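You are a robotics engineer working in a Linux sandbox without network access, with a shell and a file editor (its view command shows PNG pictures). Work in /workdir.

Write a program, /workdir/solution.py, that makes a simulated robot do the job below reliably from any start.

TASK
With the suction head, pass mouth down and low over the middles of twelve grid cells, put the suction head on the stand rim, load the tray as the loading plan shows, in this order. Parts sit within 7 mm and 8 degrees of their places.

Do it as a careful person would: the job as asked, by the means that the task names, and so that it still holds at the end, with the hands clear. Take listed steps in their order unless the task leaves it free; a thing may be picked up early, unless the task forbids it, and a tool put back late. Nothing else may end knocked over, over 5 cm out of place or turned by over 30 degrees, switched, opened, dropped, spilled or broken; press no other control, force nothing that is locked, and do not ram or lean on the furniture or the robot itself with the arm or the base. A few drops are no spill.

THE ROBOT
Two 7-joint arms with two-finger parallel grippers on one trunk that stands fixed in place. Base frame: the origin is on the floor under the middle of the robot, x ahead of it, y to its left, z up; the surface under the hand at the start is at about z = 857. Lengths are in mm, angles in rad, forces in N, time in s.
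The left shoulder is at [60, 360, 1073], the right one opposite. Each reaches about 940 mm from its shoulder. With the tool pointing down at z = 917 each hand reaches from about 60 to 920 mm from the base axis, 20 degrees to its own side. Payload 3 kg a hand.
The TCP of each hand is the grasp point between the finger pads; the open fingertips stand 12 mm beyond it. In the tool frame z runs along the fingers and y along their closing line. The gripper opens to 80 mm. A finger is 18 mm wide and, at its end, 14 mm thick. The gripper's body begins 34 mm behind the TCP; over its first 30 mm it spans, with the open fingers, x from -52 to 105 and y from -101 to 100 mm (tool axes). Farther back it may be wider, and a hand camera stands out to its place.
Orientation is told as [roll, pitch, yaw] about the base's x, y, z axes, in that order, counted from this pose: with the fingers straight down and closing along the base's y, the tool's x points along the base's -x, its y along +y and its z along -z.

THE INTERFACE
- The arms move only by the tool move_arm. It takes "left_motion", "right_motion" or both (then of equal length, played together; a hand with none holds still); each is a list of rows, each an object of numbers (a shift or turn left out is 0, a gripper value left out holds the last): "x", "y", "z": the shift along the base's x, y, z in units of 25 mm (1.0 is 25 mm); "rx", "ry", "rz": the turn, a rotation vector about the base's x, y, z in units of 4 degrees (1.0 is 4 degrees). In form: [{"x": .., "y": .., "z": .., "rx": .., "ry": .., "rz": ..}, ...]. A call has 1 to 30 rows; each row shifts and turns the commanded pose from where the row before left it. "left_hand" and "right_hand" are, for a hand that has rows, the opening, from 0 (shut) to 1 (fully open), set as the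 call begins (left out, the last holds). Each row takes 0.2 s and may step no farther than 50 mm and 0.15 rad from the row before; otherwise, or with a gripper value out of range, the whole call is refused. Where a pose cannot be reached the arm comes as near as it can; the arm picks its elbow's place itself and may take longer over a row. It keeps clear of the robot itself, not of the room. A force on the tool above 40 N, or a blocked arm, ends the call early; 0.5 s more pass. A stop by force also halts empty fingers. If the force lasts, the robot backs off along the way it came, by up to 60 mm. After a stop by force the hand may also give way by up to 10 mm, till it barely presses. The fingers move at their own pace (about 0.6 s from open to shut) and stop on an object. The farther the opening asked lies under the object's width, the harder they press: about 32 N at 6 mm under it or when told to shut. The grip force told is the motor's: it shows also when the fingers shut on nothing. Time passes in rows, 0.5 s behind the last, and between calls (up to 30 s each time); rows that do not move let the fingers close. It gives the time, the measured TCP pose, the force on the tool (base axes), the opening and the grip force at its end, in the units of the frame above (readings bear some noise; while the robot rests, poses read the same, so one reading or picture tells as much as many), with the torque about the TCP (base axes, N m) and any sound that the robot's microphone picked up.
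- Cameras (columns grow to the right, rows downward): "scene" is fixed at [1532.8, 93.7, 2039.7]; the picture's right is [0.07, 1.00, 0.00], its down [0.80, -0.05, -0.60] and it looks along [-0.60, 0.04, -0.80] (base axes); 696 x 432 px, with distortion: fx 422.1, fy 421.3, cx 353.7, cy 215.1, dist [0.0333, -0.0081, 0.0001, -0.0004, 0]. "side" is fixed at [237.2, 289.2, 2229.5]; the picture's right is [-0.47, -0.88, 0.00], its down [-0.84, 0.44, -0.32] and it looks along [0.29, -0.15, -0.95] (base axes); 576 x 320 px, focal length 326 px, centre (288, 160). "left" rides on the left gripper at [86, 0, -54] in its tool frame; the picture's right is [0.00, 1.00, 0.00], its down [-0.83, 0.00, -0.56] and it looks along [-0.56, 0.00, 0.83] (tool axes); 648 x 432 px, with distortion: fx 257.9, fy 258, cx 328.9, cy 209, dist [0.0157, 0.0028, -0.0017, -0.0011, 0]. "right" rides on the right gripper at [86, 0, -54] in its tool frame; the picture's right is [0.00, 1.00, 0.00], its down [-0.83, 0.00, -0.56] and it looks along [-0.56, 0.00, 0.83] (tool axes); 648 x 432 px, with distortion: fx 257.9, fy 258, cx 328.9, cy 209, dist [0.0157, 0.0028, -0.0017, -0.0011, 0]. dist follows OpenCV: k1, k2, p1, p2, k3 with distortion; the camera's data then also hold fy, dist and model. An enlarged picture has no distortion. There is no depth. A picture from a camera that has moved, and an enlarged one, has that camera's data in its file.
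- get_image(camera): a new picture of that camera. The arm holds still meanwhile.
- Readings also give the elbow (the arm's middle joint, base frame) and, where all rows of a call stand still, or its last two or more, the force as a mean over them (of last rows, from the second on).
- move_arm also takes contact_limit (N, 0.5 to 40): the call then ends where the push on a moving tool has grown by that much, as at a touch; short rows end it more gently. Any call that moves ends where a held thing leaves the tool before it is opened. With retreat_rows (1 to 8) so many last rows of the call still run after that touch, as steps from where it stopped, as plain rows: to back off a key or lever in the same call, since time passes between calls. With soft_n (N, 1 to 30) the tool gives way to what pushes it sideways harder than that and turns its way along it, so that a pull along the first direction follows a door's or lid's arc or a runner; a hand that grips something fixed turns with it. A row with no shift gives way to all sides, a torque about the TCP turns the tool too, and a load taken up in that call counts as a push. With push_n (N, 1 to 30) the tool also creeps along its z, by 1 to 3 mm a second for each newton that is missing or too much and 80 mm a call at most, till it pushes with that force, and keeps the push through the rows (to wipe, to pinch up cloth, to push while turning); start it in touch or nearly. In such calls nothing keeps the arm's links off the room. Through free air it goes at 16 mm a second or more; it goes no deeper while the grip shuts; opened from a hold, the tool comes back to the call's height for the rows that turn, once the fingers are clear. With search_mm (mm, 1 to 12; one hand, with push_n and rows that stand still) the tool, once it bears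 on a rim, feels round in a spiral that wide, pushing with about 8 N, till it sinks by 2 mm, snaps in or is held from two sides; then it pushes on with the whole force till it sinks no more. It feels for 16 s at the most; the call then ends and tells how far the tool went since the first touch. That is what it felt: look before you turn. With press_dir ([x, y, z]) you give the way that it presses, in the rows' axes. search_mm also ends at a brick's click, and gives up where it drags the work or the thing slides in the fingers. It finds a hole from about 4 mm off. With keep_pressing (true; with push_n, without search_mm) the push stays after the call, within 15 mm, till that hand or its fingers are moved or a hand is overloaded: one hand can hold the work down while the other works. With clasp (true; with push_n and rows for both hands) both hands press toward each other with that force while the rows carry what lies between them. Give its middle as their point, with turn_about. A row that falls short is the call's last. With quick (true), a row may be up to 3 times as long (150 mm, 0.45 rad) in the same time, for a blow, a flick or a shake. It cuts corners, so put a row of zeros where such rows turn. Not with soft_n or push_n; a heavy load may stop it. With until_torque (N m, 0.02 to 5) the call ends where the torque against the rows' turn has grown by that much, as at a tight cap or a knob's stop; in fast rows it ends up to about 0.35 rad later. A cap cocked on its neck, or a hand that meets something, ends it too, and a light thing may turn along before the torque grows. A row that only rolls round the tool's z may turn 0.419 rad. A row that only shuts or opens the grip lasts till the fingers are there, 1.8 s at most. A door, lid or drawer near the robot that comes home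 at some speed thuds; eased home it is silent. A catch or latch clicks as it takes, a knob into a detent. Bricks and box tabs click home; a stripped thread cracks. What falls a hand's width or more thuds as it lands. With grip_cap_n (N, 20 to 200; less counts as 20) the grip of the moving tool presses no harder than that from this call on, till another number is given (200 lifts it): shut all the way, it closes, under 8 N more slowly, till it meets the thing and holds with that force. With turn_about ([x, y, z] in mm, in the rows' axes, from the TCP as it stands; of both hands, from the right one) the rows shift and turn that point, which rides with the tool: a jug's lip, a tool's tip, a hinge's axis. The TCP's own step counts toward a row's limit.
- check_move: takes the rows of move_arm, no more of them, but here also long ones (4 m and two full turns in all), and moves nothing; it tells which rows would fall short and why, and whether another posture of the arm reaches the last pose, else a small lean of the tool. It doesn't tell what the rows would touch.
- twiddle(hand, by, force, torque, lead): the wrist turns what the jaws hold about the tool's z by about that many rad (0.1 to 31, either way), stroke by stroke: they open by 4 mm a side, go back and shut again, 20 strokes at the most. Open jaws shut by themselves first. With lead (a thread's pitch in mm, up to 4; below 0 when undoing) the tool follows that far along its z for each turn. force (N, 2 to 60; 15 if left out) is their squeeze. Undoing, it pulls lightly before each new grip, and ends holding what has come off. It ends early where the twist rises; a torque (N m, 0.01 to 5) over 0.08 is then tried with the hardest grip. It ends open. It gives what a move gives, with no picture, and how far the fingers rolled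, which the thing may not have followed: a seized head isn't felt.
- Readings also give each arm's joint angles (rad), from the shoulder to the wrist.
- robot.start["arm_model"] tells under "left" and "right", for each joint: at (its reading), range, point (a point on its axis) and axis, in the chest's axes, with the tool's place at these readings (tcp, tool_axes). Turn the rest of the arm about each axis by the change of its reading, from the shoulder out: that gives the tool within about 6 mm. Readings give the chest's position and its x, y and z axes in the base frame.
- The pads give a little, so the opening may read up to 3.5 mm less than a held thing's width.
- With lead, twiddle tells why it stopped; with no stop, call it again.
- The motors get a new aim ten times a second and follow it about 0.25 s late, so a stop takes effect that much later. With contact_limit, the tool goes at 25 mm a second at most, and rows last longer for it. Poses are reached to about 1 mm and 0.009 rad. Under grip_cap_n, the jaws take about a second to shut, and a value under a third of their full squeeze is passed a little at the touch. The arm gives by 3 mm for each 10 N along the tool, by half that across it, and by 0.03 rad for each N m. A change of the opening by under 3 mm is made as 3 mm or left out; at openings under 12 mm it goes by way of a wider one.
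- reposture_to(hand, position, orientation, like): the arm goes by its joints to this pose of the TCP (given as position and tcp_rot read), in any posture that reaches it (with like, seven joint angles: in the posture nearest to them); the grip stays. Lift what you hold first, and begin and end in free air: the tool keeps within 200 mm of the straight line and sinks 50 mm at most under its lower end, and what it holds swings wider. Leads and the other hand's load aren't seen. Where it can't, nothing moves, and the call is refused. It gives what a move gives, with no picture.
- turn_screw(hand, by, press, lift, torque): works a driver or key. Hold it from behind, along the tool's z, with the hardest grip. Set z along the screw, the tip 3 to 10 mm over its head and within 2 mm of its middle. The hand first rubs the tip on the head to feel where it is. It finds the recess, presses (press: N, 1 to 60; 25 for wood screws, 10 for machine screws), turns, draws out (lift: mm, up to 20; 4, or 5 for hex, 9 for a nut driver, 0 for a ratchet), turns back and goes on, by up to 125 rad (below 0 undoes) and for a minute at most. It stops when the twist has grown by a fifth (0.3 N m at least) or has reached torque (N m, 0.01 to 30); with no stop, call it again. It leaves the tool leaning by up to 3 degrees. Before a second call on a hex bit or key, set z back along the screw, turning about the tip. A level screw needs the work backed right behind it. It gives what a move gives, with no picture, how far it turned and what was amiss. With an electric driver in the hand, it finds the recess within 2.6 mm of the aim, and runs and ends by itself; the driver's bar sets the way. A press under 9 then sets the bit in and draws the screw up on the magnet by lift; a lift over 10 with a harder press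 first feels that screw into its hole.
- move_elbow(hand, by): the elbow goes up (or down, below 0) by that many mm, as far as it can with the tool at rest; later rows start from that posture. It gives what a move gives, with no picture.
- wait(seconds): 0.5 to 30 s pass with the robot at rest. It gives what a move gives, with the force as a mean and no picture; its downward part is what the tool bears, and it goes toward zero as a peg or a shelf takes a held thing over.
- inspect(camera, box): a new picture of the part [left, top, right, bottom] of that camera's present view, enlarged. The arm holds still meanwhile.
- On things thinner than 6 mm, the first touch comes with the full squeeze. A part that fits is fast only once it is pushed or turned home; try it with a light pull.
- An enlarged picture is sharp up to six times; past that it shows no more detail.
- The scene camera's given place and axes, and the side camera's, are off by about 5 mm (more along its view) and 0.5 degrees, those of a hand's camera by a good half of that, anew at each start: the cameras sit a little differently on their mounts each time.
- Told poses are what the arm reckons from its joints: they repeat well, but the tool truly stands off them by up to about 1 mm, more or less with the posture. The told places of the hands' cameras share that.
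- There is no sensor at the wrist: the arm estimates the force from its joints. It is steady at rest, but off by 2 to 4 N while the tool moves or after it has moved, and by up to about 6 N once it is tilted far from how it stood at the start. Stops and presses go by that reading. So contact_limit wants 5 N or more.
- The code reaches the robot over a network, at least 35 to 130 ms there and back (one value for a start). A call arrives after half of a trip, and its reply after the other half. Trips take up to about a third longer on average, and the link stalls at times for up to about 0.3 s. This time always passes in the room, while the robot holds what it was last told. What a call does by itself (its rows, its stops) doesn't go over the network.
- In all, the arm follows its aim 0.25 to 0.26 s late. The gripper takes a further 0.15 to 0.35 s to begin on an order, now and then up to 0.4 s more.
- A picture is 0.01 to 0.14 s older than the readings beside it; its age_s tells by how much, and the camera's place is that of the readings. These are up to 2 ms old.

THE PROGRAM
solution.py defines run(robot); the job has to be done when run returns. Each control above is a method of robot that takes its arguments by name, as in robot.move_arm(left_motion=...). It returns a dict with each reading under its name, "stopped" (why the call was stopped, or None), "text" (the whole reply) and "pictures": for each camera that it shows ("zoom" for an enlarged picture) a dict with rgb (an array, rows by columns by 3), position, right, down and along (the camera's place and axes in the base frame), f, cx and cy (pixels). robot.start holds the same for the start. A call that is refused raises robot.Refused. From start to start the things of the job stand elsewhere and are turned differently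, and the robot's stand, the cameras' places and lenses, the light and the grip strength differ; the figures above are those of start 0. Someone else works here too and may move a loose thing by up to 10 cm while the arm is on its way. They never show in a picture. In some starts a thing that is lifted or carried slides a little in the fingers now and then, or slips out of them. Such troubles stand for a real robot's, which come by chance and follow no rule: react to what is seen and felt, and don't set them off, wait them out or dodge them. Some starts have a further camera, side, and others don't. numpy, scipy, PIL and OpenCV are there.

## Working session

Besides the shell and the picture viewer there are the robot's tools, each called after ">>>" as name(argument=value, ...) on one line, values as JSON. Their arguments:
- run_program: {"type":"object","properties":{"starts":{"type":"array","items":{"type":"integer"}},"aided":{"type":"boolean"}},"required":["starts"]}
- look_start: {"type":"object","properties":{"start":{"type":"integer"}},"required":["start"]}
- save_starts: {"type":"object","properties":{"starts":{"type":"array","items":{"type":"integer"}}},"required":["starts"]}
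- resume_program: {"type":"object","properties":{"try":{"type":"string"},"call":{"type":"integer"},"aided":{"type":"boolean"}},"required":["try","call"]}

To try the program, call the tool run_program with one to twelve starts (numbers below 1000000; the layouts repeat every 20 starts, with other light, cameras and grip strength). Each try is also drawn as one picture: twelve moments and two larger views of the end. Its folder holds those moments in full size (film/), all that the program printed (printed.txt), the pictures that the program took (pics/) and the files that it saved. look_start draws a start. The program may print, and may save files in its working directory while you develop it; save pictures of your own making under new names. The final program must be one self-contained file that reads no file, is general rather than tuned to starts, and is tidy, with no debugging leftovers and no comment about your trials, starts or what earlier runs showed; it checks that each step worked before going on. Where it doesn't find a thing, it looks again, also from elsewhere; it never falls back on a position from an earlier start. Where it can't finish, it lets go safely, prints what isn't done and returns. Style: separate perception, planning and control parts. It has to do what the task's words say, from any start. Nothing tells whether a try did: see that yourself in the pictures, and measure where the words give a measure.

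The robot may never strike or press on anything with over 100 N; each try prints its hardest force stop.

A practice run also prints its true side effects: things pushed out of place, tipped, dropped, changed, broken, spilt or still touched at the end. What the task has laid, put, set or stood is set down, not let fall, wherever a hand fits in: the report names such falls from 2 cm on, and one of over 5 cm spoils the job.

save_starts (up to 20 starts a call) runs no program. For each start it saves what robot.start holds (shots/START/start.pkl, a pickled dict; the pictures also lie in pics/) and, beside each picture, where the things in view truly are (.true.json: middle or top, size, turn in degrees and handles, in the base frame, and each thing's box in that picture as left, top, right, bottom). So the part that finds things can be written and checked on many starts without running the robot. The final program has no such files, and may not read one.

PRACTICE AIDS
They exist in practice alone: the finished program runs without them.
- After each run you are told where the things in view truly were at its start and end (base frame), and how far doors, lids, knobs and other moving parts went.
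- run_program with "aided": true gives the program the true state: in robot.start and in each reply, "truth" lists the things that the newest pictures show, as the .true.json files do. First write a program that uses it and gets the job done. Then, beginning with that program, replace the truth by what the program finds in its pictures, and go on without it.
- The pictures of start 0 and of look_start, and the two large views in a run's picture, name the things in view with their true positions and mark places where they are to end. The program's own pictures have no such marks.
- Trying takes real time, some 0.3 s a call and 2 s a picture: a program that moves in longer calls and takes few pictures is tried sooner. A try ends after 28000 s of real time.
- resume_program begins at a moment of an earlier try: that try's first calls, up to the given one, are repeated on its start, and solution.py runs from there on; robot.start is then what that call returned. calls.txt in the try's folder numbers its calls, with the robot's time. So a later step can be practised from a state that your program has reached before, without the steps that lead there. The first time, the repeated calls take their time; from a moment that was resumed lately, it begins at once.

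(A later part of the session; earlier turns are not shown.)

```bash
cd /workdir && cat src/f_plan.py src/g_motion.py src/h_transfer.py
```

```text
# =============================================================================
# Perception: the loading plan
# =============================================================================

def nest_blocks(view):
    """Corners of dark blocks that may be the plan's nest columns: front left, front right,
    back right, back left, with the front edge lowest in the room."""
    grey = blurred(view.rgb.mean(-1), 0.8)
    upward = (UP @ view.axes)[:2]
    for darkness, line_width in lattice((0.55, 0.45, 0.65), (5, 7, 3)):
        dark = np.uint8(grey < darkness * np.median(grey))
        dark = cv2.morphologyEx(dark, cv2.MORPH_CLOSE, np.ones((int(line_width),) * 2))
        for contour in cv2.findContours(dark, cv2.RETR_LIST, cv2.CHAIN_APPROX_SIMPLE)[0]:
            corners = cv2.approxPolyDP(cv2.convexHull(contour), 0.025 * cv2.arcLength(contour, True), True)[:, 0]
            if len(corners) == 4 and 1500 < cv2.contourArea(corners) < 1.1 * cv2.contourArea(contour):
                corners = corners[np.argsort(corners @ upward)]
                rightward = upward[::-1] * vec(-1, 1)
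                front, back = (pair[np.argsort(pair @ rightward)] for pair in (corners[:2], corners[2:]))
                if 2 < length(back[0] - front[0]) / length(front[1] - front[0]) < 4.5:
                    yield np.float32([*front, *back[::-1]])


def read_symbol(colours, paper):
    """What a cell of the plan shows, from its colours on rings round its middle."""
    centre, band, rim = np.median(colours, 1) / paper
    if min(band[0] - band[2], centre[0] - centre[2]) > 0.35:
        return "brass blank"
    if band.mean() - centre.mean() > 0.25 and band.mean() > rim.mean():
        return "bush"
    if 0.55 < centre.mean() < 0.95 and centre[2] > centre[0] + 0.05 and abs(centre - band).max() < 0.12:
        return "aluminium blank"
    return None if abs(centre - band).max() < 0.15 else "unreadable"


def read_plan(view):
    """The plan as {cell: kind of part}, or None if the view does not show all of it."""
    angles = level(np.linspace(0, 2 * np.pi, 16, endpoint=False))[:, :2]
    rings = vec(0.04, 0.19, 0.32)[:, None, None] * angles
    middles = np.array(CELLS)[:, ::-1] + 0.5
    for corners in nest_blocks(view):
        warp = cv2.getPerspectiveTransform(np.float32([(2, 0), (4, 0), (4, 6), (2, 6)]), corners)

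        def pixels(points):
            return cv2.perspectiveTransform(points.reshape(-1, 1, 2), warp).reshape(points.shape)

        spots = pixels(middles[:, None, None] + rings)
        paper = np.median(sample(view.rgb, pixels(lattice(np.linspace(0, 2, 15), np.linspace(0, 6, 41)))), 0)
        if sample(view.clear, spots).min() < 0.5 or paper.mean() < 0.8 * np.median(view.rgb):
            continue
        symbols = [read_symbol(colours, paper) for colours in sample(view.rgb, spots)]
        if "unreadable" not in symbols and any(symbols):
            return {cell: kind for cell, kind in zip(CELLS, symbols) if kind}
    return None

# =============================================================================
# Planning: reach, clearance and paths
# =============================================================================

SWINGS = np.arange(-0.3, 4.65, 0.1)     # turns of the hand from straight out that the wrist allows
BLOCKED = 1e4
TIPS = lattice((-9, 9), (0, 14), (12, -5))
HAND = np.r_[lattice((-22, 0, 22), np.linspace(-101, 101, 9), (-35,), (3,)),
             lattice((-30, 30), np.linspace(-101, 101, 7), (-52, -100), (4,)),
             lattice((-52,), (-18, 18), (-47, -80), (3,)),                  # bracket
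             lattice((68, 105), (-18, 18), (-38, -72), (3,)),               # camera
             [(0, 0, -130, 55), (0, 0, -207, 62)]]                          # x, y, z, radius


def finger_tips(gap):
    return np.concatenate([(TIPS + vec(0, gap / 2, 0)) * vec(1, side, 1) for side in (1, -1)])


class Limb:
    """The reach and bulk of one arm, with its elbow up."""
    UPPER, FORE, FORE_BEND, HUB, OFFSET = 326.6, 392.8, 0.212, 207.0, 88.0

    def __init__(self, side, shoulder):
        self.side, self.shoulder = side, shoulder

    def azimuth(self, points, swings):
        return bearing(points - self.shoulder) + self.side * swings

    def swing(self, pose):
        return self.side * (pose.azimuth - bearing(pose.point - self.shoulder))

    def easy_joints(self, pose):
        """Rough joint angles of the posture with the elbow up."""
        return vec(-self.side * bearing(pose.point - self.shoulder), 0.3, 0, 2, 0, 0.8, self.swing(pose) - np.pi)

    def posture(self, points, axes, gap):
        """The strain of the posture (0 at ease, 1 at a joint's limit) and balls round the arm."""
        along = axes[..., 2]
        hub = points - self.HUB * along
        out = level(bearing(hub - self.shoulder))
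        across = np.cross(UP, out)
        wrist = hub + self.OFFSET * unit(np.cross(across, along))
        span = length(wrist - self.shoulder)
        corner = np.arccos(np.clip((span ** 2 + self.FORE ** 2 - self.UPPER ** 2) / (2 * span * self.FORE), -1, 1))
        drop = corner - np.arcsin((wrist[..., 2] - self.shoulder[2]) / span)
        bend = np.arctan2(-along[..., 2], dot(along, out)) - drop - self.FORE_BEND
        strain = np.max([(span - 660) / 57.5, (370 - span) / 100, (-0.15 - bend) / 0.33, 0 * span], 0)
        to_elbow = np.sin(drop)[..., None] * UP - np.cos(drop)[..., None] * out
        forearm = [wrist + 45 * across, wrist - 45 * across, wrist + 110 * to_elbow, wrist + 220 * to_elbow]
        tips = finger_tips(gap)
        hand = points[..., None, :] + np.r_[tips, HAND[:, :3]] @ np.swapaxes(axes, -1, -2)
        radii = np.r_[np.zeros(len(tips)), HAND[:, 3], 58, 58, 70, 65]
        return strain, np.concatenate([hand, np.stack(forearm, -2)], -2), radii


def ground(local, margin=0.0):
    """The height of the station under points of the tray's frame, at its highest nearby."""
    height = np.where(inside(local, GRID_AREA, -margin), 0, PLATE)
    for area, beyond in ((PLATE_AREA, RAIL), (WELL_AREA, RIM), (STAND_AREA, BENCH)):
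        height = np.where(inside(local, area, margin), height, beyond)
    return height


def clearance(tray, parts, balls, radii):
    """The least distances of each set of balls from loose things, from furniture and from the ground."""
    local = tray.local(balls)
    on_carrier = (radii > 0) & (inside(local, CARRIER_AREAS[0]) | inside(local, CARRIER_AREAS[1]))
    over_ground = (local[..., 2] - radii - np.where(on_carrier, CARRIER, ground(local))).min(-1)
    from_furniture = from_parts = np.full(over_ground.shape, 99.0)
    for box in FURNITURE:
        outside = np.maximum(box[0::2] - local, local - box[1::2])
        from_furniture = np.minimum(from_furniture, (length(np.maximum(outside, 0)) - radii - 1).min(-1))
    low, high = balls.reshape(-1, 3).min(0, initial=1e4) - 110, balls.reshape(-1, 3).max(0, initial=-1e4) + 110
    for part in parts:
        if (part.middle < low).any() or (part.middle > high).any():
            continue
        off = balls - part.middle
        height = off @ part.axis
        radial = np.sqrt(np.maximum(dot(off, off) - height ** 2, 0)) - part.shape.radius - 2
        distance = np.hypot(np.maximum(radial, 0), np.maximum(abs(height) - part.shape.height / 2, 0))
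        from_parts = np.minimum(from_parts, (distance - radii - 0.5).min(-1))
    return from_parts, from_furniture, over_ground


def pose_costs(limb, tray, parts, points, azimuths, tilts, gap):
    """What it costs to hold the hand at each of these poses; BLOCKED where it cannot be."""
    axes = tool_axes(azimuths, tilts)
    points = np.broadcast_to(points, axes.shape[:-1])
    strain, balls, radii = limb.posture(points, axes, gap)
    swing = limb.side * (azimuths - bearing(points - limb.shoulder))
    cost = 2 * strain ** 2 + 0.4 * abs(swing) ** 0.8
    blocked = (strain > 1) | (swing < SWINGS[0] - 0.1) | (swing > SWINGS[-1] + 0.1)
    if tray is not None:
        from_parts, from_furniture, over_ground = clearance(tray, parts, balls, radii)
        cost += 4 * np.exp(-abs(from_parts) / 4) + 6 * np.exp(-abs(from_furniture) / 15)
        blocked |= (from_parts < 0) | (from_furniture < 0) | (over_ground < 0)
    return np.where(blocked, BLOCKED, cost)


def cheapest_path(costs, start, goal):
    """The cheapest chain of neighbouring entries of a table, as rows of indices."""
    index = np.arange(costs.size).reshape(costs.shape)
    pairs = [(index[:-1], index[1:], 1), (index[:, :-1], index[:, 1:], 1),
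             (index[:-1, :-1], index[1:, 1:], 1.4), (index[:-1, 1:], index[1:, :-1], 1.4)]
    a, b = (np.concatenate([pair[k].ravel() for pair in pairs]) for k in (0, 1))
    steps = np.concatenate([np.full(pair[0].size, pair[2]) for pair in pairs])
    graph = sparse.csr_matrix((steps * (costs.flat[a] + costs.flat[b]), (a, b)), (costs.size,) * 2)
    _, towards = dijkstra(graph, directed=False, indices=index[goal], return_predecessors=True)
    chain = [index[start]]
    while chain[-1] != index[goal]:
        chain.append(towards[chain[-1]])
    return np.c_[np.unravel_index(chain, costs.shape)]


def smoothed(values, sigma):
    """Rounds the corners of a sequence and keeps its ends."""
    pad = int(4 * sigma) + 1
    padded = np.pad(np.asarray(values, float), ((pad, pad), (0, 0)), "reflect", reflect_type="odd")
    return ndimage.gaussian_filter1d(padded, sigma, axis=0)[pad:-pad]


def interpolate(at, knots, values):
    return np.stack([np.interp(at, knots, column) for column in np.transpose(values)], -1)


def evenly(corners, step):
    """Rows at even steps along a chain of rows of (x, y, z, tilt)."""
    corners = np.array(corners)
    way = np.r_[0, np.cumsum(length(np.diff(corners, axis=0) * vec(1, 1, 1, 120)) + 1)]
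    return interpolate(np.linspace(0, way[-1], int(way[-1] / step) + 2), way, corners)


def steer(limb, tray, parts, track, start, goal, gap):
    """Turns the hand along a track of (x, y, z, tilt) so that it stays in reach and clear.
    Gives rows of (x, y, z, tilt, azimuth), or None."""
    azimuths = limb.azimuth(track[:, None, :3], SWINGS)
    costs = pose_costs(limb, tray, parts, track[:, None, :3], azimuths, track[:, 3:], gap)
    ends = [(row, int(abs(SWINGS - limb.swing(pose)).argmin())) for row, pose in ((0, start), (len(track) - 1, goal))]
    costs[ends[0]] = costs[ends[1]] = 0
    chain = cheapest_path(costs + 2, *ends)
    if costs[tuple(chain.T)].max() >= BLOCKED:
        return None
    path = np.c_[track[chain[:, 0]], azimuths[tuple(chain.T)]]
    path = np.r_[[np.r_[track[0], start.azimuth]], path[1:-1], [np.r_[track[-1], goal.azimuth]]]
    return smoothed(path, 0.8)


def plan_travel(limb, tray, parts, start, goal, gap):
    """A path for the empty hand: up, across and down; or None."""
    base = tray.centre[2] if tray else min(start.point[2], goal.point[2]) - 140
    for rise in (140, 200, 300, 400):
        z = max(base + rise, min(start.point[2], goal.point[2]))
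        if length((start.point - goal.point)[:2]) < 110 and rise == 140:
            z = max(base + 115, min(start.point[2], goal.point[2]))
        corners = [np.r_[pose.point[:2], max(pose.point[2], z) if lifted else pose.point[2], pose.tilt]
                   for pose, lifted in ((start, False), (start, True), (goal, True), (goal, False))]
        path = steer(limb, tray, parts, evenly(corners, 20), start, goal, gap)
        if path is not None:
            return path
    return None


def plan_views(limb, tray, parts, eye, tilts=(0.55, 0.4, 0.7, 0.2), swing=0.0):
    """Poses, the best first, that put the camera at the eye, about this far swung."""
    swings, tilt = lattice(SWINGS, tilts).T
    azimuths = limb.azimuth(eye, swings)
    points = eye - tool_axes(azimuths, tilt) @ CAMERA_POINT
    costs = pose_costs(limb, tray, parts, points, azimuths, tilt, FULL_GAP)
    costs += 3 * abs(tilt - tilts[0]) + abs(swings - swing)
    return [Pose(points[k], azimuths[k], tilt[k]) for k in np.argsort(costs) if costs[k] < BLOCKED]



def plan_stretch(limb, tray, goal):
    """A pose on the way to the goal, far from everything, where the arm may change its posture."""
    point = tray.world(vec(-150, np.clip(tray.local(goal.point)[1], -420, 320), 270))
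    return Pose(point, limb.azimuth(point, np.clip(limb.swing(goal), 0, 4)), 0.2)
# =============================================================================
# Planning: grips, places and routes for a held part
# =============================================================================

TILTS = np.arange(-0.7, 1.01, 0.05)
EASY_HOLD = 0.5             # the tool's tilt to a part at which the camera sees it best
SWEEP_HEIGHT, SWEEP_COUNT = 8.0, 12


@dataclass
class Grip:
    cost: float
    pose: Pose
    opening: float
    held: Part              # the part as it will sit in the tool frame


@dataclass
class Placing:
    cost: float
    spot: np.ndarray
    pose: Pose


def hold_of(held):
    """The tool's tilt at which the held part is upright."""
    return np.arctan2(held.axis[0], -held.axis[2])


def hang(held, tilt):
    """How far the held part reaches below the tool point."""
    return -held.in_room(np.zeros(3), tool_axes(0, tilt)).bottom


def holding(held, spots, azimuths, tilt):
    """The tool points at which the held part rests with its foot on these spots."""
    return spots - (tool_axes(azimuths, tilt) @ held.foot) * vec(1, 1, 0) + hang(held, tilt) * UP


def release_gap(held):
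    return min(held.shape.grip_width + 14, FULL_GAP)


def place_costs(limb, tray, parts, held, spots, tilt):
    """Costs and azimuths, by spot and swing, of holding the part just over these spots."""
    azimuths = limb.azimuth(spots[:, None], SWINGS)
    points = holding(held, spots[:, None], azimuths, tilt)
    points[..., 2] = np.maximum(points[..., 2], tray.centre[2] + 19)
    return pose_costs(limb, tray, parts, points, azimuths, tilt, release_gap(held)), azimuths


def plan_placing(limb, tray, parts, held, spots, tilt=None):
    """The best way to put the part on one of the spots, the earlier preferred: upright, or,
    with a tilt given, as it lies then and with its top towards the shoulder."""
    if not len(spots):
        return Placing(BLOCKED, None, None)
    lying, tilt = tilt is not None, hold_of(held) if tilt is None else tilt
    costs, azimuths = place_costs(limb, tray, parts, held, spots, tilt)
    costs += np.arange(len(spots))[:, None]
    if lying:
        costs += 20 * dot(tool_axes(azimuths, tilt) @ held.axis, unit(spots - limb.shoulder)[:, None]) + 20
    best = np.unravel_index(costs.argmin(), costs.shape)
    spot, azimuth = spots[best[0]], azimuths[best]
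    return Placing(costs[best], spot, Pose(holding(held, spot, azimuth, tilt), azimuth, tilt))


def grips(limb, tray, parts, part, failed):
    """The ways to take the part, as the best one for each hold; unlike the poses that failed."""
    shape, best = part.shape, {}
    lying = part.lean > 1.0
    ends = [part] + [Part(part.kind, part.foot, -part.axis)] * int(lying and shape.reversible)
    swings, tilts = lattice(SWINGS, TILTS).T
    for end, (spare, surcharge) in product(ends, ((34 if lying else 20, 0), (11, 4))):
        opening = min(shape.grip_width + spare, FULL_GAP)
        centre = end.top - (7 if lying else shape.grip_depth) * end.axis
        azimuths = limb.azimuth(centre, swings)
        axes = tool_axes(azimuths, tilts)
        along = end.axis @ axes                                  # the part's axis in the tool frame
        holds, skews = np.arctan2(along[:, 0], -along[:, 2]), abs(along[:, 1])
        lead = 0 if lying else np.maximum(12 * np.sin(holds) - 9 * np.cos(holds), 0)[:, None]
        points = centre - lead * unit(np.cross(end.axis, axes[..., 1]))
        fingers = np.r_[finger_tips(opening), finger_tips(shape.grip_width)]
        tips = tray.local(points[:, None] + fingers @ np.swapaxes(axes, 1, 2))
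        floor = np.maximum(ground(tips, 2), part.bottom - tray.centre[2])
        raised = np.maximum(floor + 1.5 - tips[..., 2], 0).max(1)
        points[:, 2] += raised
        costs = surcharge + 3 * abs(holds - EASY_HOLD) + (30 if lying else 8) * skews + raised
        for pose in failed:
            costs += 15 * np.exp(-(length(points - pose.point) / 25) ** 2 - (length(axes - pose.axes) ** 2).sum(1) / 0.3)
        usable = (skews < (spare / 60 if lying else 0.25)) & (abs(holds) < 1.8) & (raised < 9.5)
        costs[usable] += pose_costs(limb, tray, parts, points[usable], azimuths[usable], tilts[usable], opening)
        for k in np.flatnonzero(usable & (costs < BLOCKED)):
            key = round(holds[k] / 0.05)
            if key not in best or costs[k] < best[key].cost:
                held = squeezed(end.in_tool(points[k], axes[k]))
                best[key] = Grip(costs[k], Pose(points[k], azimuths[k], tilts[k]), opening, held)
    return sorted(best.values(), key=lambda grip: grip.cost)


def squeezed(held):
    """The part in the tool frame once the pads have centred and squared it."""
    return Part(held.kind, held.top * vec(1, 0, 1), unit(held.axis * vec(1, 0, 1)))


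def best_grip(options, cost_of_use):
    """The grip that costs least together with its use, or None."""
    best, least = None, BLOCKED
    for grip in options:
        if grip.cost < least and (cost := grip.cost + cost_of_use(grip)) < least:
            best, least = replace(grip, cost=cost), cost
    return best


def spare_spots(tray, parts):
    """Free spots on the bare bench, those midway between the arms first."""
    spots = tray.world(lattice(np.linspace(*SPARE_AREA[1::-1], 2), np.arange(*SPARE_AREA[2:], 65), (BENCH,)))
    spots = [spot for spot in spots if all(length((spot - part.middle)[:2]) > 110 for part in parts)]
    return np.array(sorted(spots, key=lambda spot: abs(spot[1]) - spot[0])[:8]).reshape(-1, 3)


def rim_spots(tray, parts):
    """Free spots on the stand's rim, from the head's resting place towards the robot."""
    spots = tray.world(HEAD_REST - np.outer(np.arange(0, 200, 20), (1, 0, 0)))
    return np.array([spot for spot in spots if all(length(spot - part.foot) > 75 for part in parts)]).reshape(-1, 3)


def plan_sweep(limb, tray, parts, held):
    """The cells that the held head can pass over, in a winding line from the front, with
    the azimuth for each."""
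    cells = sorted(CELLS, key=lambda cell: (cell[0], cell[1] * (-1) ** (cell[0] + 1)))
    costs, azimuths = place_costs(limb, tray, parts, held, tray.middles(cells) + SWEEP_HEIGHT * UP, hold_of(held))
    return [(cell, row[cost.argmin()]) for cell, cost, row in zip(cells, costs, azimuths) if cost.min() < BLOCKED]


def sweep_cost(limb, tray, parts, held):
    """What it costs to sweep in this hold, the front rows above all, and to rest the head."""
    cells = [cell for cell, _ in plan_sweep(limb, tray, parts, held)]
    if len(cells) < SWEEP_COUNT:
        return BLOCKED
    missed = len(set(CELLS[:SWEEP_COUNT]) - set(cells))
    return 10 * missed + plan_placing(limb, tray, parts, held, rim_spots(tray, parts)).cost


def carry_height(tray, parts, points, radius):
    """How high the bottom of a carried part has to be over these points."""
    height = ground(tray.local(points), radius + 10)
    height = tray.centre[2] + np.where(height < BENCH, height, CARRIER) + 11
    for part in parts:
        ends = np.linspace(part.top, part.foot, 3)
        near = length((points[..., None, :] - ends)[..., :2]).min(-1) < radius + part.shape.radius + 9
        top = ends[:, 2].max() + part.shape.radius * np.sin(part.lean) + 4 * (part.shape is HEAD)
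        height = np.where(near, np.maximum(height, top + 11), height)
    return height


def plan_route(limb, tray, parts, radius, start, goal, tilt, step=12.0):
    """Points for the bottom of a carried part: low, round what stands about, and over firm ground."""
    xs, ys = np.arange(*STATION_AREA[:2], step), np.arange(*STATION_AREA[2:], step)
    local = lattice(xs, ys, (0,)).reshape(len(xs), len(ys), 3)
    points = tray.world(local)
    firm = sum(inside(local, area, -1) for area in BENCH_AREAS + RIM_AREAS) > 0
    risk = np.select([firm, inside(local, GRID_AREA), inside(local, PLATE_AREA), inside(local, WELL_AREA)],
                     [0.0, 3.0, 0.5, 2.0], 12.0)
    climb = np.maximum(carry_height(tray, parts, points, radius + 8) - tray.centre[2] - CARRIER - 11, 0)
    out = length((points - limb.shoulder)[..., :2])
    farthest = max(length((np.array([start, goal]) - limb.shoulder)[:, :2]).max(), 800)
    costs = 1 + blurred(risk, 2.5) + blurred(climb, 0.8) / 4 + 50 * ((out > farthest + 3) | (out < 330))
    for box in FURNITURE:
        costs += 50 * inside(local, box, -radius - 8) * (box[4] < 150)
    ends = [tuple(np.clip(np.round((tray.local(p)[:2] - (xs[0], ys[0])) / step), 0, np.array(costs.shape) - 1).astype(int))
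            for p in (start, goal)]
    route = smoothed(np.r_[[start], points[tuple(cheapest_path(costs, *ends)[1:-1].T)], [goal]], 1.2)
    needed = carry_height(tray, parts, route, radius)
    way = np.r_[0, np.cumsum(length(np.diff(route[:, :2], axis=0)))]
    route[:, 2] = (needed - 0.5 * np.maximum(abs(way[:, None] - way) - 2 * step, 0)).max(1)
    return route


def plan_carry(limb, tray, parts, held, start, goal):
    """A path that takes the held part, at the goal's tilt, to just above the goal's point."""
    radius = held.shape.radius if abs(goal.tilt - hold_of(held)) < 0.3 else held.shape.height
    route = plan_route(limb, tray, parts, radius, start.point, goal.point, goal.tilt)
    route[:, 2] += hang(held, goal.tilt)
    lifted = at_height(start.point, max(start.point[2], route[0, 2]))
    if abs(goal.tilt - start.tilt) > 0.3:                        # the part swings wide as the hand tilts
        lifted[2] = max(lifted[2], carry_height(tray, parts, lifted[None], held.shape.height)[0] + held.shape.height)
    corners = [np.r_[start.point, start.tilt], np.r_[lifted, start.tilt], np.r_[lifted, goal.tilt]]
    for rise in (0, 30, 80):
        track = evenly(np.r_[corners, np.c_[route + rise * UP, np.full(len(route), goal.tilt)],
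                             [np.r_[route[-1], goal.tilt]]], 12)
        path = steer(limb, tray, parts, track, start, goal, held.shape.grip_width)
        if path is not None:
            return path
    raise Trouble(f"no clear way for the {held.kind}")
```

```bash
cd /workdir && cat src/i_arm.py && sed -n 1,250p src/j_job.py
```

```text
# =============================================================================
# Control: one arm
# =============================================================================

class Dropped(Trouble):
    """The held part has left the fingers; part tells where it last was."""

    def __init__(self, arm, part):
        super().__init__(f"the {part.kind} slipped out")
        self.arm, self.part = arm, part


class Arm:
    ROW_TURN = 0.12

    def __init__(self, robot, name):
        self.robot, self.name = robot, name
        start = robot.start
        shoulder = start["chest position"] + start["arm_model"][name]["point"][0] @ np.array(start["chest axes"])
        self.limb = Limb(1 if name == "left" else -1, shoulder)
        self.mount = np.zeros(6)
        self.tray = None             # where this arm's own readings put the tray
        self.held = None             # the held part, in the tool frame
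        self.bias = np.zeros(3)      # from the told tool point to the one in the camera's data
        self.note(start, self.limb.side * np.pi)

    def note(self, reading, azimuth):
        self.reading = reading
        self.gap = reading[f"{self.name}_finger_gap"]
        axes = Rotation.from_euler("xyz", reading[f"{self.name}_tcp_rot"]).as_matrix() * vec(-1, 1, -1)
        self.set_pose(reading[f"{self.name}_position"] + self.bias, axes, azimuth)

    def set_pose(self, point, axes, near_azimuth):
        turned = bearing(np.cross(UP, axes[:, 1])) - near_azimuth
        azimuth = near_azimuth + (turned + np.pi) % (2 * np.pi) - np.pi
        self.axes = axes
        self.pose = Pose(point, azimuth, np.arctan2(axes[:, 2] @ level(azimuth), -axes[2, 2]))

    def view_of(self, picture):
        view = View(picture, self.mount, self.gap, self.tray)
        self.bias = self.bias + view.tool_point - self.pose.point
        self.set_pose(view.tool_point, view.tool_axes, self.pose.azimuth)
        return view

    def look(self):
        return self.view_of(self.robot.get_image(camera=self.name)["pictures"][self.name])

    def look_closer(self, view, points):
        """An enlarged picture of the part of the view that shows these points."""
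        pixels = view.project(points)
        size = vec(*view.rgb.shape[1::-1])
        half = size * np.clip(((np.ptp(pixels, axis=0) + 16) / size).max(), 1 / 6, 1) / 2
        middle = np.clip((pixels.min(0) + pixels.max(0)) / 2, half, size - half)
        box = [int(edge) for edge in np.r_[middle - half, middle + half]]
        return self.view_of(self.robot.inspect(camera=self.name, box=box)["pictures"]["zoom"])

    def send(self, rows, azimuth, **options):
        """Plays rows; tells whether they ran to their end."""
        reply = self.robot.move_arm(**{f"{self.name}_motion": rows}, **options)
        self.note(reply, azimuth)
        if self.held and ("left the tool" in str(reply["stopped"]) or self.gap < self.held.shape.grip_width - 7):
            lost, self.held = self.held, None
            raise Dropped(self, lost.in_room(self.pose.point, self.axes))
        return not reply["stopped"]

    def follow(self, path, step=45.0, **options):
        """Follows rows of (x, y, z, tilt, azimuth) at step mm a row, easing in and out."""
        path = np.r_[[np.r_[self.pose.point, self.pose.tilt, self.pose.azimuth]], path]
        moves = np.diff(path, axis=0)
        way = np.r_[0, np.cumsum(np.maximum(length(moves[:, :3]) / step, length(moves[:, 3:]) / self.ROW_TURN) + 1e-6)]
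        cuts = np.linspace(0, way[-1], int(way[-1] / 22) + 2)
        for begin, end in zip(cuts, cuts[1:]):
            count = int(end - begin) + 3
            pace = np.minimum(np.minimum(np.arange(count), np.arange(count)[::-1]) * 0.4 + 0.3, 1)
            stations = interpolate(begin + (end - begin) * np.cumsum(pace) / pace.sum(), way, path)
            points = np.r_[[self.pose.point], stations[:, :3]]
            axes = np.r_[[self.axes], tool_axes(stations[:, 4], stations[:, 3])]
            turns = Rotation.from_matrix(axes[1:] @ np.swapaxes(axes[:-1], 1, 2)).as_rotvec(degrees=True)
            rows = [dict(zip(("x", "y", "z", "rx", "ry", "rz"), row))
                    for row in np.c_[np.diff(points, axis=0) / 25, turns / 4].tolist()]
            if not self.send(rows + [{}] * (2 if end == cuts[-1] else 0), stations[:, 4].mean(), **options):
                return False
            if length(self.pose.point - points[-1]) > 12:
                return False
        return True

    def go(self, pose, step=45.0, **options):
        return self.follow([np.r_[pose.point, pose.tilt, pose.azimuth]], step, **options)

    def run_path(self, path, step=45.0):
        """Follows a path through free air; tells whether it got to its end."""
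        if not self.follow(path, step):
            return False
        return length(self.pose.point - path[-1, :3]) < 2.5 or self.follow(path[-1:], step)

    @property
    def twisted(self):
        """Whether the elbow has wandered so far round that the shoulder may come to its limit."""
        return abs(self.reading[f"{self.name}_joint angles"][2]) > 0.95

    def untwist(self, pose):
        """Goes to the pose by the joints, in a posture with the elbow up."""
        angles = Rotation.from_matrix(pose.axes * vec(-1, 1, -1)).as_euler("xyz")
        with suppress(self.robot.Refused):
            self.note(self.robot.reposture_to(hand=self.name, position=(pose.point - self.bias).tolist(),
                                              orientation=angles.tolist(), like=self.limb.easy_joints(pose).tolist()),
                      pose.azimuth)

    def open_to(self, gap):
        self.held = None
        self.send([{}] * 4, self.pose.azimuth, **{f"{self.name}_hand": float(min(gap / FULL_GAP, 1))})

    def shut(self):
        self.send([{}] * 6, self.pose.azimuth, **{f"{self.name}_hand": 0.0})

# =============================================================================
# Control: looking about
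# =============================================================================

class Astray(Trouble):
    """A part is not where it was last seen."""

    def __init__(self, part):
        super().__init__(f"the {part.kind} is not where it was")
        self.part = part


class Lookout:
    """Both arms, and what their cameras have found."""

    def __init__(self, robot):
        self.robot = robot
        self.arms = [Arm(robot, name) for name in ("left", "right")]
        self.tray = None
        self.parts = []
        self.parked = set()

    def others(self, part):
        return [other for other in self.parts if other is not part]

    def nearest_arms(self, point):
        return sorted(self.arms, key=lambda arm: length(point - arm.limb.shoulder))

    def move(self, arm, pose):
        path = plan_travel(arm.limb, self.tray, self.parts, arm.pose, pose, arm.gap)
        return path is not None and arm.run_path(path)

    def travel(self, arm, pose):
        """Moves an empty hand, with the other arm out of its way; tells whether it got there."""
        if plan_travel(arm.limb, self.tray, self.parts, arm.pose, pose, arm.gap) is None:
            return False
        for other in self.arms:
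            if other is not arm:
                self.park(other)
        self.parked.discard(arm)
        for _ in range(2):
            if arm.twisted and self.tray:
                stretch = plan_stretch(arm.limb, self.tray, pose)
                if self.move(arm, stretch) or length((arm.pose.point - stretch.point) * vec(1, 1, 4)) < 250:
                    arm.untwist(stretch)
            arrived = self.move(arm, pose)
            if not arm.twisted:
                break
        return arrived

    def park(self, arm):
        point = arm.limb.shoulder + vec(390, arm.limb.side * 240, 110)
        swings = (np.clip(arm.limb.swing(arm.pose), 0.3, 4), 2.2)
        if arm not in self.parked and not any(self.move(arm, Pose(point, arm.limb.azimuth(point, swing), 0.15))
                                              for swing in swings):
            raise Trouble(f"no clear way for the {arm.name} hand")
        self.parked.add(arm)

    def view_from(self, arm, eye, swing=0.0):
        """A picture from the eye, or from as near to it as the arm gets."""
        outward = (eye - arm.limb.shoulder) * vec(1, 1, 0)
        for reach in np.arange(np.clip(length(outward), 380, 870 - 75 * swing), 300, -50):
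            nearer = eye + unit(outward) * (reach - length(outward))
            for pose in plan_views(arm.limb, self.tray, self.parts, nearer, swing=swing)[:1]:
                if self.travel(arm, pose):
                    if arm.gap < FULL_GAP - 2:
                        arm.open_to(FULL_GAP)
                    return arm.look()
        return arm.look()

    def find_tray(self):
        views = []
        for arm in self.arms:
            picture = self.robot.start["pictures"][arm.name]
            arm.mount = rough_mount(arm.view_of(picture))
            views.append(arm.view_of(picture))
        self.tray = find_tray(views)
        for ahead, aside in ((750, 130), (650, -60), (750, 330)):
            if self.tray is None:
                views = [self.view_from(arm, vec(ahead, arm.limb.side * aside, 1250)) for arm in self.arms]
                self.tray = find_tray(views)
        if self.tray is None:
            raise Trouble("the tray was not found")

    def calibrate(self, arm):
        """Finds how this arm's camera sits on its mount; gives the views taken for that."""
        views = []
        for shift in (0, 35):
            for eye, swing in (((-170, -65, 330), 3.0), ((-130, -130, 260), 1.3), ((-80, -60, 230), 0.0)):
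                views.append(self.view_from(arm, self.tray.world(vec(*eye) + shift), swing))
            if fit := calibrate(views, arm.mount, self.tray):
                arm.mount, arm.tray = fit
                self.tray = arm.tray
                for view in views:
                    view.mount(arm.mount)
                return views
        raise Trouble(f"the {arm.name} camera does not show the tray as it should")

    def read_plan(self):
        board = self.tray.world(PLAN_BOARD)
        arm = self.nearest_arms(board)[0]
        for place in ((-130, 450, 320), (-200, 520, 360), (-90, 390, 280), (-260, 400, 330)):
            point = self.tray.world(vec(*place))
            if self.travel(arm, Pose(point, bearing(board - point) + np.pi, -0.7)):
                closer = arm.look_closer(arm.look(), board + lattice((-60, 60), (-200, 200), (-130, 170)))
                if plan := read_plan(closer):
                    return plan
        raise Trouble("the loading plan could not be read")

    def look_over(self, arm, area, height, swing):
        """Views from spread over an area, taken along a winding line."""
        xs, ys = (np.linspace(low, high, 2 * max(2, round((high - low) / 210)) + 1)[1::2]
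                  for low, high in (area[:2], area[2:]))
        eyes = [vec(x, y, height) for row, x in enumerate(xs) for y in ys[::(-1) ** row]]
        return [self.view_from(arm, self.tray.world(eye), swing) for eye in eyes]

    def examine(self, part):
        """Looks at a part from two sides, close by; gives it as (score, part)."""
        arm = self.nearest_arms(part.middle)[0]
        inward = unit((arm.limb.shoulder - part.middle) * vec(1, 1, 0))
        return remeasure([self.view_from(arm, part.middle + back * inward + aside * np.cross(UP, inward) + 175 * UP)
                          for back, aside in ((65, 50), (10, -55))], part)

    def search(self, kinds, areas):
        """Looks over one area after the other till it has found new parts of these kinds."""
        before, views = list(self.parts), {arm: [] for arm in self.arms}

        def all_found():
            return not Counter(kinds) - Counter(part.kind for part in self.parts if part not in before)

        for k, area in enumerate(areas):
            area = overlap(area, STATION_AREA)
            arm = self.nearest_arms(self.tray.world(vec(np.mean(area[:2]), np.mean(area[2:]), 0)))[0]
            views[arm] += self.look_over(arm, area, 310 + 30 * (k % 2), 1.2 * (k % 2))
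            doubtful = []
            for lean in (0, np.pi / 2, 0.5, 1.0):
                for merit, part in find_parts(views[arm], kinds[0], arm.tray, area, lean, self.parts):
                    if merit > (CERTAIN if lean else SURE):
                        self.parts.append(part)
                    else:
                        doubtful.append((merit, part))
                if all_found():
                    return
            for _, guess in sorted(doubtful, key=lambda pair: -pair[0])[:3]:
                merit, part = self.examine(guess)
                if merit > SURE + 0.03 and apart(part, self.parts):
                    self.parts.append(part)
                    if all_found():
                        return

    def review(self, arm, part):
        """Measures a part anew, and makes sure that those round it are still in their places."""
        view = arm.look()
        for other in [part] + self.others(part):
            if other is part or (length(other.top - part.top) < 170 and in_plain_view(view, other)):
                fit = refind(view, other)
                if fit is None:
                    raise Astray(other)
                if other is part:
                    part.move_to(fit)


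# =============================================================================
# Control: handling parts
# =============================================================================

class Handler(Lookout):
    HOVER, TOUCH, CARRY_STEP = 75.0, 8.0, 30.0

    def __init__(self, robot):
        super().__init__(robot)
        self.failed_grips = []

    def rise(self, arm, by):
        arm.go(arm.pose.shifted(by * UP), self.CARRY_STEP)

    def pick(self, arm, part, grip):
        """Takes the part and lifts it clear."""
        offset = grip.pose.point - part.top

        def aim(height):
            return np.r_[part.top + offset + height * UP, grip.pose.tilt, grip.pose.azimuth]

        if not self.travel(arm, grip.pose.shifted(self.HOVER * UP)):
            raise Trouble(f"no clear way to the {part.kind}")
        arm.open_to(grip.opening)
        try:
            self.review(arm, part)
            arm.follow([aim(40), aim(0)], contact_limit=self.TOUCH)
            self.review(arm, part)
            if 1.2 < length(aim(0)[:3] - arm.pose.point) < 8:
                arm.follow([aim(0)], contact_limit=self.TOUCH)
            if length(aim(0)[:3] - arm.pose.point) < (10 if part.lean > 1 else 4):
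                arm.shut()
            if abs(arm.gap - part.shape.grip_width + 0.5) > 3.5:
                self.failed_grips.append(grip.pose)
                arm.open_to(grip.opening)
                raise Astray(part)
        except Astray:
            self.rise(arm, grip.pose.point[2] + self.HOVER - arm.pose.point[2])
            raise
        if part.axis @ arm.axes @ grip.held.axis < 0:
            part.move_to(Part(part.kind, part.foot, -part.axis))
        arm.held = squeezed(part.in_tool(arm.pose.point, arm.axes))
        way = part.axis if part.bottom < self.tray.centre[2] - 10 and part.lean < 0.9 else UP
        height = carry_height(arm.tray, [], part.middle[None], part.shape.radius)[0]
        arm.go(arm.pose.shifted(way / way[2] * max(height - part.bottom, 10)), 15)
        self.check_hold(arm)

    def check_hold(self, arm):
        """Measures how the held part sits in the fingers; gives the view with the part masked."""
        view = arm.look()
        fit = refind_held(view, arm.held)
        arm.held = fit.in_tool(arm.pose.point, arm.axes)
        view.hide_part(fit)
        return view

    def check_tray(self, arm, view, part=None):
        others = self.others(part)
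        inmates = [other for other in others if inside(arm.tray.local(other.middle), GRID_AREA)]
        for other in inmates:
            view.hide_part(other)
        filled = [cell for cell in NEST_CELLS if any(length(other.foot - arm.tray.seat(cell)) < 35 for other in inmates)]
        tray, share = measure_tray([view], arm.tray, filled)
        if share > 0.35:
            arm.tray = self.tray = tray

    def carry(self, arm, part, goal):
        path = plan_carry(arm.limb, arm.tray, self.others(part), arm.held, arm.pose, goal)
        if not arm.run_path(path, self.CARRY_STEP):
            raise Trouble(f"the {arm.name} arm was held up on its way")

    def over(self, arm, spot, azimuth, tilt=None):
        """The pose that rests the held part, upright unless a tilt is given, on the spot."""
        tilt = hold_of(arm.held) if tilt is None else tilt
        return Pose(holding(arm.held, spot, azimuth, tilt), azimuth, tilt)

    def lower(self, arm, pose):
        """Comes over the pose, then goes straight down to it or till something is touched."""
        arm.go(replace(pose, point=at_height(pose.point, max(arm.pose.point[2], pose.point[2]))), 15)
        return arm.go(pose, contact_limit=self.TOUCH)

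    def release(self, arm, part, spot):
        """Lets the part go where it rests, backs off and sees how it stands."""
        resting = arm.held.in_room(arm.pose.point, arm.axes)
        part.move_to(Part(part.kind, spot + part.shape.height * UP, UP) if resting.lean < 0.3 else resting)
        arm.open_to(release_gap(part))
        arm.go(arm.pose.shifted(20 * UP), 10)
        inward = unit((arm.limb.shoulder - arm.pose.point) * vec(1, 1, 0))
        arm.go(arm.pose.shifted(45 * UP + 12 * inward), self.CARRY_STEP)
```

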